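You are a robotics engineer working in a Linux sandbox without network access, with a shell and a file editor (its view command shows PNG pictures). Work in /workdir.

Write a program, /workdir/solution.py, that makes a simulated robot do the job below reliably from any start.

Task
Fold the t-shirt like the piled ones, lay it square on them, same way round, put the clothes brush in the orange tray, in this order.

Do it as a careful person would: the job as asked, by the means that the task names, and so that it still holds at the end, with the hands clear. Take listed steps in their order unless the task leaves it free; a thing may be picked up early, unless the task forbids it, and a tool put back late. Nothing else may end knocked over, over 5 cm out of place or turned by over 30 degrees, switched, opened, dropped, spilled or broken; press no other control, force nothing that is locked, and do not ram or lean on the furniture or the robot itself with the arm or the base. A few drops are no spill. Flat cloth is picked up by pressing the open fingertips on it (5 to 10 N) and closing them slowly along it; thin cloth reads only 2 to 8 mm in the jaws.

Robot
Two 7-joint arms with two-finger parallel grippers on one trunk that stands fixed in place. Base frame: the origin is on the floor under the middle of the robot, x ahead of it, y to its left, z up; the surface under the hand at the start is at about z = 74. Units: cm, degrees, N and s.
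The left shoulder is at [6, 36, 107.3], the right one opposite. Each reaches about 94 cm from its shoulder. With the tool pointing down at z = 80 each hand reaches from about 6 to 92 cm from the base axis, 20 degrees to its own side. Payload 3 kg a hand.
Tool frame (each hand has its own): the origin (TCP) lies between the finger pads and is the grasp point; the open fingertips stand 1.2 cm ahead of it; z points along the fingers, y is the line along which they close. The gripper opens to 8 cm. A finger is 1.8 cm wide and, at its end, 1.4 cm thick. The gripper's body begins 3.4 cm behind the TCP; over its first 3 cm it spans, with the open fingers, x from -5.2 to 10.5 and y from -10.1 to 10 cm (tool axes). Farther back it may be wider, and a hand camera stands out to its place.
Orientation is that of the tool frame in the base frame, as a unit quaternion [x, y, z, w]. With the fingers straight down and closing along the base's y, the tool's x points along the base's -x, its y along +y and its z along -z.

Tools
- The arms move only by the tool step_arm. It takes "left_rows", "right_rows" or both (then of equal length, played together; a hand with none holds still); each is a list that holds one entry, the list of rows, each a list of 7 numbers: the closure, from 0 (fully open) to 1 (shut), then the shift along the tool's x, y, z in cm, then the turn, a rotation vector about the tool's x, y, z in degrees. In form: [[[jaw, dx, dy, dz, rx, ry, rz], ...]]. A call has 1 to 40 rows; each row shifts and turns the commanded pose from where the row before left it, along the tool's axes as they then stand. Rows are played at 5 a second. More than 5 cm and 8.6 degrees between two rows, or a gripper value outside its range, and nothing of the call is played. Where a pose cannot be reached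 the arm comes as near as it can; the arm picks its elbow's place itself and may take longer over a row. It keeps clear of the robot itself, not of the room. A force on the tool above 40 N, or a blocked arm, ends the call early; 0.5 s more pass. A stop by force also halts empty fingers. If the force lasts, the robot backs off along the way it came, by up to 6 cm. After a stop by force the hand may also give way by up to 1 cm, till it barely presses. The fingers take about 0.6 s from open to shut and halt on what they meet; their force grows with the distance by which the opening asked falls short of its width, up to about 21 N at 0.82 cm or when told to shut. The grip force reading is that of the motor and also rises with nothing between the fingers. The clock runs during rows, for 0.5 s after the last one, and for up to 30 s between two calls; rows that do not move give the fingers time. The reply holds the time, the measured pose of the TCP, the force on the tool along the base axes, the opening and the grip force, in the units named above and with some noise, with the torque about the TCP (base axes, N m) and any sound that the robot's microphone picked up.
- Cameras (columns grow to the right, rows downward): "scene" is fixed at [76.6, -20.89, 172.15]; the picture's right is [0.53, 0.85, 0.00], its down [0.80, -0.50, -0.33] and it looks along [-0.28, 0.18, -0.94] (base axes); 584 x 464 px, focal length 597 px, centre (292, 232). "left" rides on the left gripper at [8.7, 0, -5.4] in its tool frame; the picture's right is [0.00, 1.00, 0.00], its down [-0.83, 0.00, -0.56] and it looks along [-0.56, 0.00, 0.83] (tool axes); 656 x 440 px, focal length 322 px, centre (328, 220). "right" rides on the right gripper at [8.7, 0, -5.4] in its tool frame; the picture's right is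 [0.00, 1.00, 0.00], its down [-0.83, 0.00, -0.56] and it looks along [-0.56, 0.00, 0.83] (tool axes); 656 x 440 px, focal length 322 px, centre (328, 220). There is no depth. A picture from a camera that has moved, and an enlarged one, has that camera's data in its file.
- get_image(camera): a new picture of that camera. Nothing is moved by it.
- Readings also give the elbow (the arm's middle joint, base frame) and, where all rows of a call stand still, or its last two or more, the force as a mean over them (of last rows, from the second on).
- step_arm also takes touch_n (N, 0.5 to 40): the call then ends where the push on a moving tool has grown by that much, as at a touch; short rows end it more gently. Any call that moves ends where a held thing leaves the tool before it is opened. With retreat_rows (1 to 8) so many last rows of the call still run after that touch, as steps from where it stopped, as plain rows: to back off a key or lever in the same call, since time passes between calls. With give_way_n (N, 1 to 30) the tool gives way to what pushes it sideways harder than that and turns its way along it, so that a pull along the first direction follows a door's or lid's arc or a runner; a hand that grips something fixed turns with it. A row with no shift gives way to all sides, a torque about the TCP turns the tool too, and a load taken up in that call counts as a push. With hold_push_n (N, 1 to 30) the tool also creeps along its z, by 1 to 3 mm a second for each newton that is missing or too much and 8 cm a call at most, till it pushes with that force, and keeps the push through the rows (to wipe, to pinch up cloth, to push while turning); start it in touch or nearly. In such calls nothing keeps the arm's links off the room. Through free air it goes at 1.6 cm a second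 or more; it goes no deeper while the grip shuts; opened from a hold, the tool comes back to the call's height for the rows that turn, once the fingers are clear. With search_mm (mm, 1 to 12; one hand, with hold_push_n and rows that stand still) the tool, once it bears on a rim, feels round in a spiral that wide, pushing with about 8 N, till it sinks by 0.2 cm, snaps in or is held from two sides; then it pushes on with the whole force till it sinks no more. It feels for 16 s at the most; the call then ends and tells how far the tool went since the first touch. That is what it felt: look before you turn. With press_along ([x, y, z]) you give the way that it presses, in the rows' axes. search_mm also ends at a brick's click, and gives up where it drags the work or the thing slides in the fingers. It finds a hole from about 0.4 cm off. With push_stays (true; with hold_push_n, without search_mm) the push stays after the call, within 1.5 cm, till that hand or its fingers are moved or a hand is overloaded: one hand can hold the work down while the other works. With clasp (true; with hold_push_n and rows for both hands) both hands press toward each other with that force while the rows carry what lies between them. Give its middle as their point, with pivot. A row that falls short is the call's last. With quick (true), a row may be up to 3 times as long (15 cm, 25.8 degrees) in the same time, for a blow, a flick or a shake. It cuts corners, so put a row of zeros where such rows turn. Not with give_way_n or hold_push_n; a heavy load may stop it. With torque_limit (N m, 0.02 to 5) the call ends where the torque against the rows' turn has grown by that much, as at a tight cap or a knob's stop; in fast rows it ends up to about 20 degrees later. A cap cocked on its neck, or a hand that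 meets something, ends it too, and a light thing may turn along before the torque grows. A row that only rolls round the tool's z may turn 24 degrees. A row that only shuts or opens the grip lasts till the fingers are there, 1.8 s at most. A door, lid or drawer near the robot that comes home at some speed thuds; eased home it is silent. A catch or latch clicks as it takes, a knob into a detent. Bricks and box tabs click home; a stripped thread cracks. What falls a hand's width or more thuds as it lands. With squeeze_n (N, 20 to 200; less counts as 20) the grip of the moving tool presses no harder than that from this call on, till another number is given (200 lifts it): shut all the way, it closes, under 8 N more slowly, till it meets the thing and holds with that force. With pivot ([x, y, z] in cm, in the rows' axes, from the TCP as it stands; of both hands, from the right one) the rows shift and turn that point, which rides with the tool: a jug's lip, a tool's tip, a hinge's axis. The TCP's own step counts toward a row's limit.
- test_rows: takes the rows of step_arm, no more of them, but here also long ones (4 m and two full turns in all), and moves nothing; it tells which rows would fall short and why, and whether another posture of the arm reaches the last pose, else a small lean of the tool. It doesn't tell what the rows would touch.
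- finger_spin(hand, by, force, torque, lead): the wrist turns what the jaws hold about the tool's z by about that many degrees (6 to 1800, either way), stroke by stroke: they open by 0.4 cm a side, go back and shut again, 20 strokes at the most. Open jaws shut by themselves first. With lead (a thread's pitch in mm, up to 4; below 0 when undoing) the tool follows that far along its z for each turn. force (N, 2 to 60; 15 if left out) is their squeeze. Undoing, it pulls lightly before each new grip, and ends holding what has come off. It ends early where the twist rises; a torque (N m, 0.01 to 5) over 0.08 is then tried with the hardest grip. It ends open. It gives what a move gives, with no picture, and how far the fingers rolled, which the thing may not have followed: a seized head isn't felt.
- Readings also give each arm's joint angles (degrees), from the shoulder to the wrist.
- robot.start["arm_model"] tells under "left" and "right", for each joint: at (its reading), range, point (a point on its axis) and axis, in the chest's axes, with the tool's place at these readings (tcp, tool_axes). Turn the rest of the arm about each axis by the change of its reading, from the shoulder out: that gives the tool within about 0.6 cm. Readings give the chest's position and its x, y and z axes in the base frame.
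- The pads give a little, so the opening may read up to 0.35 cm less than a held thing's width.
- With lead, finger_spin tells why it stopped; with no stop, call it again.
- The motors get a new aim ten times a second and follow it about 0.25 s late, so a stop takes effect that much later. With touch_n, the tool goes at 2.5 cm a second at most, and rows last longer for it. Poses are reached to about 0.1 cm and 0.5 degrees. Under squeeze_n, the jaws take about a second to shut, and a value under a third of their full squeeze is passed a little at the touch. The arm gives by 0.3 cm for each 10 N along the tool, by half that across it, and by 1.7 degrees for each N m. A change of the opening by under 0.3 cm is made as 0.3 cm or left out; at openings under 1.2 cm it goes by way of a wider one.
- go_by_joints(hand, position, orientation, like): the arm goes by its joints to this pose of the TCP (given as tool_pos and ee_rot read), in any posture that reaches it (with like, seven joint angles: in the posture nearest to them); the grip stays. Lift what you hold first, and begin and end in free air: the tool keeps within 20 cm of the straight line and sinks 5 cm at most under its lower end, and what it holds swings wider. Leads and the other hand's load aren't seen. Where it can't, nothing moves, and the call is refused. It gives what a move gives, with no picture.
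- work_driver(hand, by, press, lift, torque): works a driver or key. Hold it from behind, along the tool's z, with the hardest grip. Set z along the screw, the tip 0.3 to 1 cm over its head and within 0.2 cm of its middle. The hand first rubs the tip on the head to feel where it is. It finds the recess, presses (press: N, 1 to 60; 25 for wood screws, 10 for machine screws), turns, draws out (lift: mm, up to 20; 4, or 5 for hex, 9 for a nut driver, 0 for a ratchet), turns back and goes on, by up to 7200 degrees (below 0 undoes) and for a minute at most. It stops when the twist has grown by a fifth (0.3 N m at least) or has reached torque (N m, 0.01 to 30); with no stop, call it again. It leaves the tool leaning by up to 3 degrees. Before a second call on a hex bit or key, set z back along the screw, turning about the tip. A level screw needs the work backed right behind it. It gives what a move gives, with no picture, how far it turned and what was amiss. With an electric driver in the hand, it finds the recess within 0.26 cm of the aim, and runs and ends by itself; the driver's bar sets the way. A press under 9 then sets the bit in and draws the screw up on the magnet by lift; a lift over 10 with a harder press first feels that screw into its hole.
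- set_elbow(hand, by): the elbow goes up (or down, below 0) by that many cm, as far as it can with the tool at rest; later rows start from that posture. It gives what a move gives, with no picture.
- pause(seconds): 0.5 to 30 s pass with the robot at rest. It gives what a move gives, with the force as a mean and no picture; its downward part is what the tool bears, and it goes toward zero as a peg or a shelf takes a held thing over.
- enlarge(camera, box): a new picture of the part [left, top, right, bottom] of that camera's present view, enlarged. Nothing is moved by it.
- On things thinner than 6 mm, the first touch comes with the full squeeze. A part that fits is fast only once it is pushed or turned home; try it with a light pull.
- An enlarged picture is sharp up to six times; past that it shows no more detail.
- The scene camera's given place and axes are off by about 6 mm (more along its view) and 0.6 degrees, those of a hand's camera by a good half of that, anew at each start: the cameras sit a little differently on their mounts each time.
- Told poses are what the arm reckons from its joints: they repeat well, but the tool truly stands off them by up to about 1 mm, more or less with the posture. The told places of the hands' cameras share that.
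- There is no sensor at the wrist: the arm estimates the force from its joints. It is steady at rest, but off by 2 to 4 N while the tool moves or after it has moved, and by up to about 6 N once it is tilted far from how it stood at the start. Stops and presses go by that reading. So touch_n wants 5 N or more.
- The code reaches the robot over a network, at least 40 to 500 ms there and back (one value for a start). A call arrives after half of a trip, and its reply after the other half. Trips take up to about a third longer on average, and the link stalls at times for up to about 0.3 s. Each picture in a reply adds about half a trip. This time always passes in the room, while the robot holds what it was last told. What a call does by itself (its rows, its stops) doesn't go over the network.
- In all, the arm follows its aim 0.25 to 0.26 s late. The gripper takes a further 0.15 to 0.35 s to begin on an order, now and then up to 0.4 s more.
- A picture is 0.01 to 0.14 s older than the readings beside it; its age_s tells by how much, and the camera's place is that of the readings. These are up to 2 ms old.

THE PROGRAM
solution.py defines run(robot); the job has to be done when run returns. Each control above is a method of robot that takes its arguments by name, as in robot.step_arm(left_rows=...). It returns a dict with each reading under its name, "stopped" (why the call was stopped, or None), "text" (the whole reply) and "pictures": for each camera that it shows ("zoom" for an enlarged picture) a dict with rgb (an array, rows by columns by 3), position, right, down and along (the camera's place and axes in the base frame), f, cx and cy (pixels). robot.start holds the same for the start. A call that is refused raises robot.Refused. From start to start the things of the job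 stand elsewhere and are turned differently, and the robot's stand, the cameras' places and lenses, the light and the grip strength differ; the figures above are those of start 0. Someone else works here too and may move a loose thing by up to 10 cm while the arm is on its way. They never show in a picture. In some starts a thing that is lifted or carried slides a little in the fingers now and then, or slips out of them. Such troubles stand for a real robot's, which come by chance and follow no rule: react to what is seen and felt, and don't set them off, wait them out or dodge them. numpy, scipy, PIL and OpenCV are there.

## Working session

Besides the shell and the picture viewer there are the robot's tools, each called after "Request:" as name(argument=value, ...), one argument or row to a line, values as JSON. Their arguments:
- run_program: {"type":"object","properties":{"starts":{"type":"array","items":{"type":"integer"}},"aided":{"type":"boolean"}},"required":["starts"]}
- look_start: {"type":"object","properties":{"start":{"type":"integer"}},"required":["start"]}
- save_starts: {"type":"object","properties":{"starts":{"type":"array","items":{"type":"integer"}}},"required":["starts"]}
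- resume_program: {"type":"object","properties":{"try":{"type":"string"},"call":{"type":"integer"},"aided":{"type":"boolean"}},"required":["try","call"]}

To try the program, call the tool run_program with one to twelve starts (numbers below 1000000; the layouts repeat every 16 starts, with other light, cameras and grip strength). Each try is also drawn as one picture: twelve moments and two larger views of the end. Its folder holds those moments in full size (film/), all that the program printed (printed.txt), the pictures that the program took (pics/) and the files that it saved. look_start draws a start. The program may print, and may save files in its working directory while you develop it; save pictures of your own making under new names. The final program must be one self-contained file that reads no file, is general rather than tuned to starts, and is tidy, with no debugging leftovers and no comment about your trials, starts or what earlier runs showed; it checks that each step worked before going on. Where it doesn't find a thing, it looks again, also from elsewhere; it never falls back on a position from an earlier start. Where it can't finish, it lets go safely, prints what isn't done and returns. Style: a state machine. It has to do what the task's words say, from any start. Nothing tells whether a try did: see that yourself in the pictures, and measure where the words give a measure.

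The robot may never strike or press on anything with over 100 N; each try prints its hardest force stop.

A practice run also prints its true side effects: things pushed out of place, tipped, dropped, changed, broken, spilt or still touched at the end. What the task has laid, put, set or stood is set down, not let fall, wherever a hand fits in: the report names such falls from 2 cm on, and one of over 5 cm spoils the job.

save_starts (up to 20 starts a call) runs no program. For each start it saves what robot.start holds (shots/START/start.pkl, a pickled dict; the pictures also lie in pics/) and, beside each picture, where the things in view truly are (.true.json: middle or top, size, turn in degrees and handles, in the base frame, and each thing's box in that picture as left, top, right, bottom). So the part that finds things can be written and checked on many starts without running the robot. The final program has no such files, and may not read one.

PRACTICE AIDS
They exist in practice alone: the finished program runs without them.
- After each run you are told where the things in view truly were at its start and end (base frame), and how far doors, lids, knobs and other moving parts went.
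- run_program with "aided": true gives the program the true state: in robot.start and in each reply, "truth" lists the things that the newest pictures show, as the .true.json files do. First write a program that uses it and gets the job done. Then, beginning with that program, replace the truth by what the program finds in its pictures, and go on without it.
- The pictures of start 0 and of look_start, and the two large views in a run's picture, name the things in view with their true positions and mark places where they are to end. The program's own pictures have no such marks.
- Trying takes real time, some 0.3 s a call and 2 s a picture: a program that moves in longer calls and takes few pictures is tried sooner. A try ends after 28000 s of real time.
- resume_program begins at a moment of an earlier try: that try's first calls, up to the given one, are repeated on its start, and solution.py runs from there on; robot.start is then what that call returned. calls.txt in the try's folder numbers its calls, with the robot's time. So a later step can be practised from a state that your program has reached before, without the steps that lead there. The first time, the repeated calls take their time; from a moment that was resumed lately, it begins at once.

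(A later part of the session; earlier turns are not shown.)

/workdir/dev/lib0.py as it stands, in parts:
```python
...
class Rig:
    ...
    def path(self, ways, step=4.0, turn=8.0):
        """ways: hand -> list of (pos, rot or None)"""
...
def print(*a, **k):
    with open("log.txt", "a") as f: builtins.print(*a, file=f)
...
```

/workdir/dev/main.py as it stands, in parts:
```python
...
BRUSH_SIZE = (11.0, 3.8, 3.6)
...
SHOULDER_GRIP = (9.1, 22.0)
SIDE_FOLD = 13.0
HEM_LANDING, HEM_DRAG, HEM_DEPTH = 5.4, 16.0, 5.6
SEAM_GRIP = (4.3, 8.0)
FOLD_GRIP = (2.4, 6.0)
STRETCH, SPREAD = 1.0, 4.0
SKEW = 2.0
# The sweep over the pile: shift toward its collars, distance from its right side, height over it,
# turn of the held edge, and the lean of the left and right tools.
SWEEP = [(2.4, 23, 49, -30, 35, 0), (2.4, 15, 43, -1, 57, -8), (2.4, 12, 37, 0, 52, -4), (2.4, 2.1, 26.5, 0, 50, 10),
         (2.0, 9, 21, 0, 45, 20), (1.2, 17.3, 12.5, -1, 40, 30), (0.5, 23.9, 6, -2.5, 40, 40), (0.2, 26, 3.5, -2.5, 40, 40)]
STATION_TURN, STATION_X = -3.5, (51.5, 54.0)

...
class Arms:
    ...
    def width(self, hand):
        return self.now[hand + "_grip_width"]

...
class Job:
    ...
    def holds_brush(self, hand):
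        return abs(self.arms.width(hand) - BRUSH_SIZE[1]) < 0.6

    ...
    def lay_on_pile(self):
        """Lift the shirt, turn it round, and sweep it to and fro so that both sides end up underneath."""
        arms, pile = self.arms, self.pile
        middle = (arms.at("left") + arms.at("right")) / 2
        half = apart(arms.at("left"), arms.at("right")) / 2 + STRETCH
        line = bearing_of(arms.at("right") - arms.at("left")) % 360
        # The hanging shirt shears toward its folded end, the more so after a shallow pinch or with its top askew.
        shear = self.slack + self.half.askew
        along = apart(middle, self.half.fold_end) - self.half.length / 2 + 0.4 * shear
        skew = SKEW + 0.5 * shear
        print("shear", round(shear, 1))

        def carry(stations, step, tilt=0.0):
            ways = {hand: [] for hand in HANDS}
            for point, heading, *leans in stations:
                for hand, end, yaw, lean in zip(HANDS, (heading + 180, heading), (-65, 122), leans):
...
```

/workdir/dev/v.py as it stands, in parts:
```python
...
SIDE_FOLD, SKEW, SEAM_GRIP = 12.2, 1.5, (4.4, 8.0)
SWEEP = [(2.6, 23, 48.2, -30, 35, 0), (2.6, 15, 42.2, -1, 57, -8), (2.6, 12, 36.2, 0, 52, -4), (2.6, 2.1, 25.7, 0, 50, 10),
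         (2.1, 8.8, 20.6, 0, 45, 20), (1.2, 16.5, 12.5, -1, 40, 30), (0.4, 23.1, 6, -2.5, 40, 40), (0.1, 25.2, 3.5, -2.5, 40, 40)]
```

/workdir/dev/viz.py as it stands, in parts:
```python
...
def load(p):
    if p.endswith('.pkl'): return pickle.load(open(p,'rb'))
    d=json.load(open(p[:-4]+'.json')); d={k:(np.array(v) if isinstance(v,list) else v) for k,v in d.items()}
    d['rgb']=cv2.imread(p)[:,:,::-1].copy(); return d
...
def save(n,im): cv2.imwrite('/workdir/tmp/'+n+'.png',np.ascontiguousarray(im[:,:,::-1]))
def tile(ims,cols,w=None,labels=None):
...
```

View /workdir/tmp/a.png

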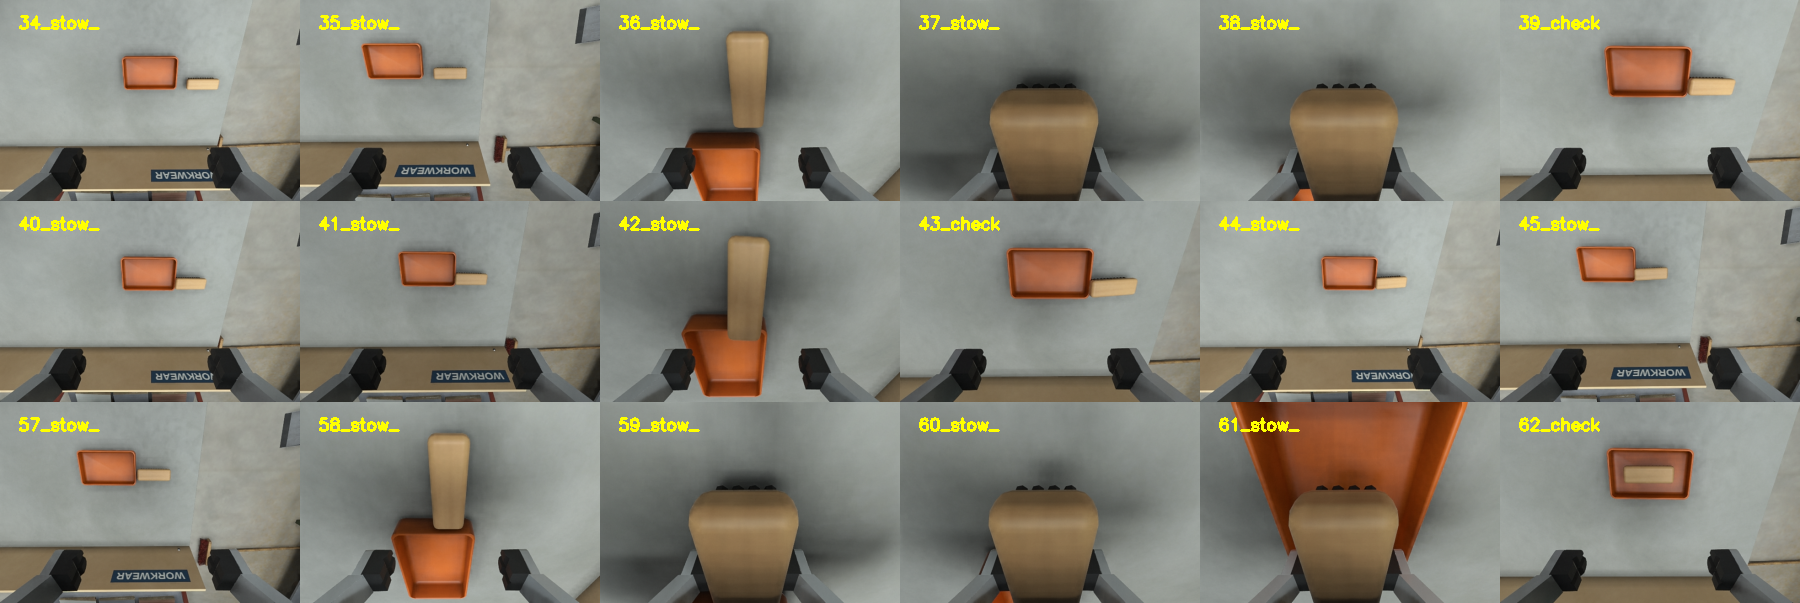

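```bash
cd /workdir/dev; python3 - <<'E'
import re
s=open('main.py').read()
s=s.replace("SIDE_FOLD = 13.0","SIDE_FOLD = 12.2").replace("SEAM_GRIP = (4.3, 8.0)","SEAM_GRIP = (4.4, 8.0)").replace("SKEW = 2.0","SKEW = 1.5")
a=s.index("SWEEP = [");b=s.index("STATION_TURN")
s=s[:a]+"""SWEEP = [(2.6, 23, 48.2, -30, 35, 0), (2.6, 15, 42.2, -1, 57, -8), (2.6, 12, 36.2, 0, 52, -4), (2.6, 2.1, 25.7, 0, 50, 10),
         (2.1, 8.8, 20.6, 0, 45, 20), (1.2, 16.5, 12.5, -1, 40, 30), (0.4, 23.1, 6, -2.5, 40, 40), (0.1, 25.2, 3.5, -2.5, 40, 40)]
"""+s[b:]
s=s.replace("shear = self.slack + self.half.askew","shear = np.clip(self.slack + self.half.askew, -0.8, 1.5)")
s=s.replace("return abs(self.arms.width(hand) - BRUSH_SIZE[1]) < 0.6","return -1.0 < self.arms.width(hand) - BRUSH_SIZE[1] < 0.6")
open('main.py','w').write(s)
E
cp main.py main_v10.py
python3 - <<'E'
import sys; sys.path.insert(0,'/workdir/dev')
from viz import *
import collections
for run in ('069','071'):
  for d in sorted(glob.glob(f'/workdir/runs/{run}_*')):
    last={}; out=[]
    for f in sorted(glob.glob(d+'/snap_*.pkl')):
        st=f.split('snap_')[1][3:-4]
        for t in load(f).get('truth') or []:
            c=t.get('centre') or t.get('middle')
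            if c is None: continue
            n=t['name']; c=np.array(c)
            if n in last and np.linalg.norm(c-last[n][0])>1.5:
                exp=('brush' in n and ('brush' in st or 'brush' in last[n][1]) and c[2]>76.5 or 'brush' in n and last[n][0][2]>76.5) or ('tray' in n and ('tray' in last[n][1])) or ('shirt' in n and not st.startswith(('survey','clear','grip_sh')))
                if not exp: out.append(f"{n[:14]} {last[n][1][:12]}>{st[:12]} {np.round(c-last[n][0],1).tolist()}")
            last[n]=(c,st)
    print(d[14:],out)
E
```

```text
069_start0 ['folded purple  grip_shoulde>grip_shoulde [0.0, 0.5, -2.0]', 'folded purple  grip_shoulde>grip_shoulde [-0.5, -0.6, -1.9]', 'orange tray clear_brush_>grip_shoulde [2.9, -0.1, 0.0]', 'folded purple  grip_shoulde>grip_shoulde [0.5, 0.1, 3.9]', 'folded purple  grip_shoulde>grip_shoulde [0.0, 0.5, -2.0]', 'folded purple  grip_shoulde>grip_shoulde [-0.5, -0.6, -1.9]', 'orange tray endside_left>stow_brush_l [-2.4, 0.2, 0.0]']
069_start1 ['folded purple  grip_shoulde>grip_shoulde [-0.1, 0.6, -2.0]', 'folded purple  grip_shoulde>grip_shoulde [-0.4, -0.8, -1.9]', 'folded purple  grip_shoulde>grip_shoulde [0.5, 0.2, 3.9]', 'folded purple  grip_shoulde>grip_shoulde [-0.1, 0.6, -2.0]', 'folded purple  grip_shoulde>grip_shoulde [-0.4, -0.8, -1.9]']
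069_start10 ['folded purple  grip_shoulde>grip_shoulde [0.1, 0.5, -2.0]', 'folded purple  grip_shoulde>grip_shoulde [-0.6, -0.5, -1.9]', 'folded purple  grip_shoulde>grip_shoulde [0.5, 0.0, 3.9]', 'folded purple  grip_shoulde>grip_shoulde [0.1, 0.5, -2.0]', 'folded purple  grip_shoulde>grip_shoulde [-0.6, -0.5, -1.9]']
069_start11 ['folded purple  grip_shoulde>grip_shoulde [0.2, 0.6, -2.0]', 'folded purple  grip_shoulde>grip_shoulde [-0.6, -0.6, -1.9]', 'folded purple  grip_shoulde>grip_shoulde [0.4, 0.0, 3.9]', 'folded purple  grip_shoulde>grip_shoulde [0.2, 0.6, -2.0]', 'folded purple  grip_shoulde>grip_shoulde [-0.6, -0.6, -1.9]', 'clothes brush stow_brush_l>check_brush_ [-9.6, -0.8, 0.0]']
069_start12 ['folded purple  grip_shoulde>grip_shoulde [0.1, 0.6, -2.0]', 'folded purple  grip_shoulde>grip_shoulde [-0.6, -0.6, -1.9]', 'folded purple  grip_shoulde>grip_shoulde [0.5, 0.0, 3.9]', 'folded purple  grip_shoulde>grip_shoulde [0.1, 0.6, -2.0]', 'folded purple  grip_shoulde>grip_shoulde [-0.6, -0.6, -1.9]', 'orange tray endside_left>stow_brush_l [-5.5, 0.0, 0.0]', 'orange tray stow_brush_l>stow_brush_l [-2.5, -11.3, 0.0]', 'orange tray check_brush_>return_tray_ [2.0, 10.5, 0.0]']
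069_start13 ['folded purple  grip_shoulde>grip_shoulde [0.3, 0.6, -2.0]', 'folded purple  grip_shoulde>grip_shoulde [-0.7, -0.5, -1.9]', 'folded purple  grip_shoulde>grip_shoulde [0.4, -0.1, 3.9]', 'folded purple  grip_shoulde>grip_shoulde [0.3, 0.6, -2.0]', 'folded purple  grip_shoulde>grip_shoulde [-0.7, -0.5, -1.9]']
069_start14 ['folded purple  grip_shoulde>grip_shoulde [0.1, 0.6, -2.0]', 'folded purple  grip_shoulde>grip_shoulde [-0.6, -0.6, -1.9]', 'folded purple  grip_shoulde>grip_shoulde [0.5, 0.0, 3.9]', 'folded purple  grip_shoulde>grip_shoulde [0.1, 0.6, -2.0]', 'folded purple  grip_shoulde>grip_shoulde [-0.6, -0.6, -1.9]', 'orange tray clear_brush_>meet_hem_lef [2.4, -0.1, 0.0]', 'orange tray endside_left>stow_brush_l [-2.4, -0.1, 0.0]']
069_start2 ['folded purple  grip_shoulde>grip_shoulde [0.0, 0.6, -2.0]', 'folded purple  grip_shoulde>grip_shoulde [-0.5, -0.6, -1.9]', 'folded purple  grip_shoulde>grip_shoulde [0.5, 0.0, 3.9]', 'folded purple  grip_shoulde>grip_shoulde [0.0, 0.6, -2.0]', 'folded purple  grip_shoulde>grip_shoulde [-0.5, -0.6, -1.9]', 'orange tray clear_brush_>meet_hem_lef [2.7, 0.0, 0.0]', 'orange tray endside_left>stow_brush_l [-3.1, -0.1, 0.0]']
069_start3 ['folded purple  grip_shoulde>grip_shoulde [0.1, 0.6, -2.0]', 'folded purple  grip_shoulde>grip_shoulde [-0.6, -0.6, -1.9]', 'orange tray clear_brush_>grip_shoulde [2.2, 0.0, 0.0]', 'folded purple  grip_shoulde>grip_shoulde [0.5, 0.0, 3.9]', 'folded purple  grip_shoulde>grip_shoulde [0.1, 0.6, -2.0]', 'folded purple  grip_shoulde>grip_shoulde [-0.6, -0.6, -1.9]', 'orange tray endside_left>stow_brush_l [-2.1, 0.0, 0.0]']
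069_start5 ['folded purple  grip_shoulde>grip_shoulde [0.1, 0.6, -2.0]', 'folded purple  grip_shoulde>grip_shoulde [-0.6, -0.6, -1.9]', 'folded purple  grip_shoulde>grip_shoulde [0.5, 0.0, 3.9]', 'folded purple  grip_shoulde>grip_shoulde [0.1, 0.6, -2.0]', 'folded purple  grip_shoulde>grip_shoulde [-0.6, -0.6, -1.9]']
069_start8 ['folded purple  grip_shoulde>grip_shoulde [0.0, 0.6, -2.0]', 'folded purple  grip_shoulde>grip_shoulde [-0.5, -0.6, -1.9]', 'folded purple  grip_shoulde>grip_shoulde [0.5, 0.0, 3.9]', 'folded purple  grip_shoulde>grip_shoulde [0.0, 0.6, -2.0]', 'folded purple  grip_shoulde>grip_shoulde [-0.5, -0.6, -1.9]', 'orange tray clear_brush_>meet_hem_lef [2.9, -0.1, 0.0]', 'orange tray endside_left>stow_brush_l [-3.5, 0.0, 0.0]']
069_start9 ['clothes brush clear_brush_>clear_brush_ [5.0, 7.6, 0.0]', 'folded purple  grip_shoulde>grip_shoulde [0.0, 0.6, -2.0]', 'folded purple  grip_shoulde>grip_shoulde [-0.4, -0.7, -1.9]', 'folded purple  grip_shoulde>grip_shoulde [0.4, 0.1, 3.9]', 'folded purple  grip_shoulde>grip_shoulde [0.0, 0.6, -2.0]', 'folded purple  grip_shoulde>grip_shoulde [-0.4, -0.7, -1.9]']
071_start0 ['folded purple  grip_shoulde>grip_shoulde [0.0, 0.5, -2.0]', 'folded purple  grip_shoulde>grip_shoulde [-0.5, -0.6, -1.9]', 'orange tray clear_brush_>grip_shoulde [2.7, 0.0, 0.0]', 'folded purple  grip_shoulde>grip_shoulde [0.5, 0.1, 3.9]', 'folded purple  grip_shoulde>grip_shoulde [0.0, 0.5, -2.0]', 'folded purple  grip_shoulde>grip_shoulde [-0.5, -0.6, -1.9]', 'orange tray endside_left>stow_brush_l [-2.2, 0.1, 0.0]']
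071_start10 ['folded purple  grip_shoulde>grip_shoulde [0.1, 0.5, -2.0]', 'folded purple  grip_shoulde>grip_shoulde [-0.6, -0.5, -1.9]', 'folded purple  grip_shoulde>grip_shoulde [0.5, 0.0, 3.9]', 'folded purple  grip_shoulde>grip_shoulde [0.1, 0.5, -2.0]', 'folded purple  grip_shoulde>grip_shoulde [-0.6, -0.5, -1.9]', 'clothes brush return_tray_>return_tray_ [0.1, -0.1, 4.8]']
071_start12 ['folded purple  grip_shoulde>grip_shoulde [0.1, 0.6, -2.0]', 'folded purple  grip_shoulde>grip_shoulde [-0.6, -0.6, -1.9]', 'folded purple  grip_shoulde>grip_shoulde [0.5, 0.0, 3.9]', 'folded purple  grip_shoulde>grip_shoulde [0.1, 0.6, -2.0]', 'folded purple  grip_shoulde>grip_shoulde [-0.6, -0.6, -1.9]', 'orange tray endside_left>return_tray_ [-5.6, -0.1, 0.0]']
071_start13 ['folded purple  grip_shoulde>grip_shoulde [0.3, 0.6, -2.0]', 'folded purple  grip_shoulde>grip_shoulde [-0.7, -0.5, -1.9]', 'folded purple  grip_shoulde>grip_shoulde [0.4, -0.1, 3.9]', 'folded purple  grip_shoulde>grip_shoulde [0.3, 0.6, -2.0]', 'folded purple  grip_shoulde>grip_shoulde [-0.7, -0.5, -1.9]']
071_start14 ['folded purple  grip_shoulde>grip_shoulde [0.1, 0.6, -2.0]', 'folded purple  grip_shoulde>grip_shoulde [-0.6, -0.6, -1.9]', 'folded purple  grip_shoulde>grip_shoulde [0.5, 0.0, 3.9]', 'folded purple  grip_shoulde>grip_shoulde [0.1, 0.6, -2.0]', 'folded purple  grip_shoulde>grip_shoulde [-0.6, -0.6, -1.9]', 'orange tray clear_brush_>meet_hem_lef [2.3, 0.0, 0.0]', 'orange tray endside_left>stow_brush_l [-2.3, 0.1, 0.0]', 'orange tray stow_brush_l>stow_brush_l [-2.4, -10.4, 0.0]', 'orange tray check_brush_>stow_brush_l [1.9, 10.7, 0.0]']
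071_start15 ['folded purple  grip_shoulde>grip_shoulde [0.1, 0.6, -2.0]', 'folded purple  grip_shoulde>grip_shoulde [-0.5, -0.6, -1.9]', 'orange tray clear_brush_>grip_shoulde [3.0, 0.0, 0.0]', 'folded purple  grip_shoulde>grip_shoulde [0.4, 0.0, 3.9]', 'folded purple  grip_shoulde>grip_shoulde [0.1, 0.6, -2.0]', 'folded purple  grip_shoulde>grip_shoulde [-0.5, -0.6, -1.9]', 'orange tray endside_left>stow_brush_l [-2.8, 0.0, 0.0]']
071_start3 ['folded purple  grip_shoulde>grip_shoulde [0.1, 0.6, -2.0]', 'folded purple  grip_shoulde>grip_shoulde [-0.6, -0.6, -1.9]', 'orange tray clear_brush_>grip_shoulde [2.2, -0.1, 0.0]', 'folded purple  grip_shoulde>grip_shoulde [0.5, 0.0, 3.9]', 'folded purple  grip_shoulde>grip_shoulde [0.1, 0.6, -2.0]', 'folded purple  grip_shoulde>grip_shoulde [-0.6, -0.6, -1.9]', 'orange tray endside_left>stow_brush_l [-2.2, 0.1, 0.0]']
071_start4 ['folded purple  grip_shoulde>grip_shoulde [0.1, 0.6, -2.0]', 'folded purple  grip_shoulde>grip_shoulde [-0.5, -0.6, -1.9]', 'folded purple  grip_shoulde>grip_shoulde [0.4, 0.0, 3.9]', 'folded purple  grip_shoulde>grip_shoulde [0.1, 0.6, -2.0]', 'folded purple  grip_shoulde>grip_shoulde [-0.5, -0.6, -1.9]', 'orange tray endside_left>return_tray_ [-2.3, 0.0, 0.0]']
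071_start5 ['folded purple  grip_shoulde>grip_shoulde [0.1, 0.6, -2.0]', 'folded purple  grip_shoulde>grip_shoulde [-0.6, -0.6, -1.9]', 'folded purple  grip_shoulde>grip_shoulde [0.5, 0.0, 3.9]', 'folded purple  grip_shoulde>grip_shoulde [0.1, 0.6, -2.0]', 'folded purple  grip_shoulde>grip_shoulde [-0.6, -0.6, -1.9]']
071_start6 ['folded purple  grip_shoulde>grip_shoulde [0.1, 0.5, -2.0]', 'folded purple  grip_shoulde>grip_shoulde [-0.5, -0.6, -1.9]', 'folded purple  grip_shoulde>grip_shoulde [0.4, 0.1, 3.9]', 'folded purple  grip_shoulde>grip_shoulde [0.1, 0.5, -2.0]', 'folded purple  grip_shoulde>grip_shoulde [-0.5, -0.6, -1.9]', 'orange tray endside_left>stow_brush_l [-2.6, -0.1, 0.0]']
071_start7 ['folded purple  grip_shoulde>grip_shoulde [0.2, 0.6, -2.0]', 'folded purple  grip_shoulde>grip_shoulde [-0.6, -0.6, -1.9]', 'folded purple  grip_shoulde>grip_shoulde [0.4, 0.0, 3.9]', 'folded purple  grip_shoulde>grip_shoulde [0.2, 0.6, -2.0]', 'folded purple  grip_shoulde>grip_shoulde [-0.6, -0.6, -1.9]', 'orange tray clear_brush_>meet_hem_lef [2.5, 0.0, 0.0]', 'orange tray endside_left>stow_brush_l [-2.2, 0.0, 0.0]']
071_start9 ['folded purple  grip_shoulde>grip_shoulde [0.0, 0.6, -2.0]', 'folded purple  grip_shoulde>grip_shoulde [-0.4, -0.7, -1.9]', 'folded purple  grip_shoulde>grip_shoulde [0.4, 0.1, 3.9]', 'folded purple  grip_shoulde>grip_shoulde [0.0, 0.6, -2.0]', 'folded purple  grip_shoulde>grip_shoulde [-0.4, -0.7, -1.9]', 'orange tray back_right>return_tray_ [-2.1, 0.0, 0.0]']
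```

```bash
cd /workdir/dev; python3 -c "
from viz import *
import main as M
fs=[f for f in sorted(glob.glob('/workdir/runs/071_start14/snap_*.pkl')) if int(f.split('snap_')[1][:2])>30][:18]
ims=[];lab=[]
for f in fs:
    p=load(f)
    tr=[(x['name'][-5:],np.round(x.get('centre'),1).tolist()) for x in p.get('truth') or [] if 'brush' in x['name'] or 'tray' in x['name']]
    print(f.split('snap_')[1][:14], tr)
    ims.append(p['rgb']); lab.append(f.split('snap_')[1][:8])
save('a',tile(ims,6,260,lab))
"; awk '/== stow_brush/{c++} c==1' ../runs/071_start14/log.txt | cut -c1-62 | head -20
```

```text
(1560) == stow_brush after call 144
(1561) 145 step 277.1 l:[67.6,20.4,119.9] F=0.7 w=8.0 j=[9,18,
(1563) 147 step 278.8 l:[69.6,39.6,120.2] F=1.2 w=8.0 j=[-3,17
(1567) 149 step 282.2 l:[80.3,39.5,86.0] F=1.4 w=6.8 j=[-10,50
(1569) 151 step 283.3 l:[81.0,39.1,81.0] F=1.8 w=6.8 j=[-9,56,
(1571) 152 step 285.8 l:[81.0,39.1,76.1] F=0.3 w=6.8 j=[-8,62,
(1573) 153 step 287.6 l:[81.0,39.2,76.2] F=3.8 w=3.76 j=[-9,61
(1576) 155 step 288.8 l:[81.0,39.1,80.9] F=-1.0 w=3.76 j=[-9,5
(1580) 157 step 291.1 l:[76.7,20.5,81.1] F=0.2 w=3.73 j=[4,51,
(1584) 159 step 293.4 l:[80.6,39.3,86.0] F=-0.4 w=3.73 j=[-10,
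(1590) 160 step 297.7 l:[80.8,39.4,77.8] F=1.0 w=3.73 j=[-9,59
(1590)    STOP stopped in row 11 (left hand): the force on the
(1591) 161 step 298.9 l:[80.7,39.4,77.8] F=-0.9 w=5.83 j=[-9,5
(1593) 162 step 300.4 l:[80.7,39.5,97.9] F=-0.5 w=5.83 j=[-11,
(1593) == check_brush after call 162
(1596) 163 step 303.2 l:[73.8,20.5,103.7] F=0.0 w=8.0 j=[11,32
(1597) == return_tray after call 164
(1599) 165 step 305.4 l:[68.0,20.5,119.9] F=0.3 w=8.0 j=[12,19
(1601) 167 step 306.9 l:[70.3,39.4,120.2] F=-0.9 w=8.0 j=[0,19
(1605) 169 step 310.8 l:[74.4,10.5,79.9] F=-0.2 w=8.0 j=[19,53Traceback (most recent call last):
  File "<string>", line 8, in <module>
    tr=[(x['name'][-5:],np.round(x.get('centre'),1).tolist()) for x in p.get('truth') or [] if 'brush' in x['name'] or 'tray' in x['name']]
                        ~~~~~~~~^^^^^^^^^^^^^^^^^^^
    return _wrapfunc(a, 'round', decimals=decimals, out=out)
    return _wrapit(obj, method, *args, **kwds)
    result = getattr(arr, method)(*args, **kwds)
TypeError: unsupported operand type(s) for *: 'NoneType' and 'float'
```

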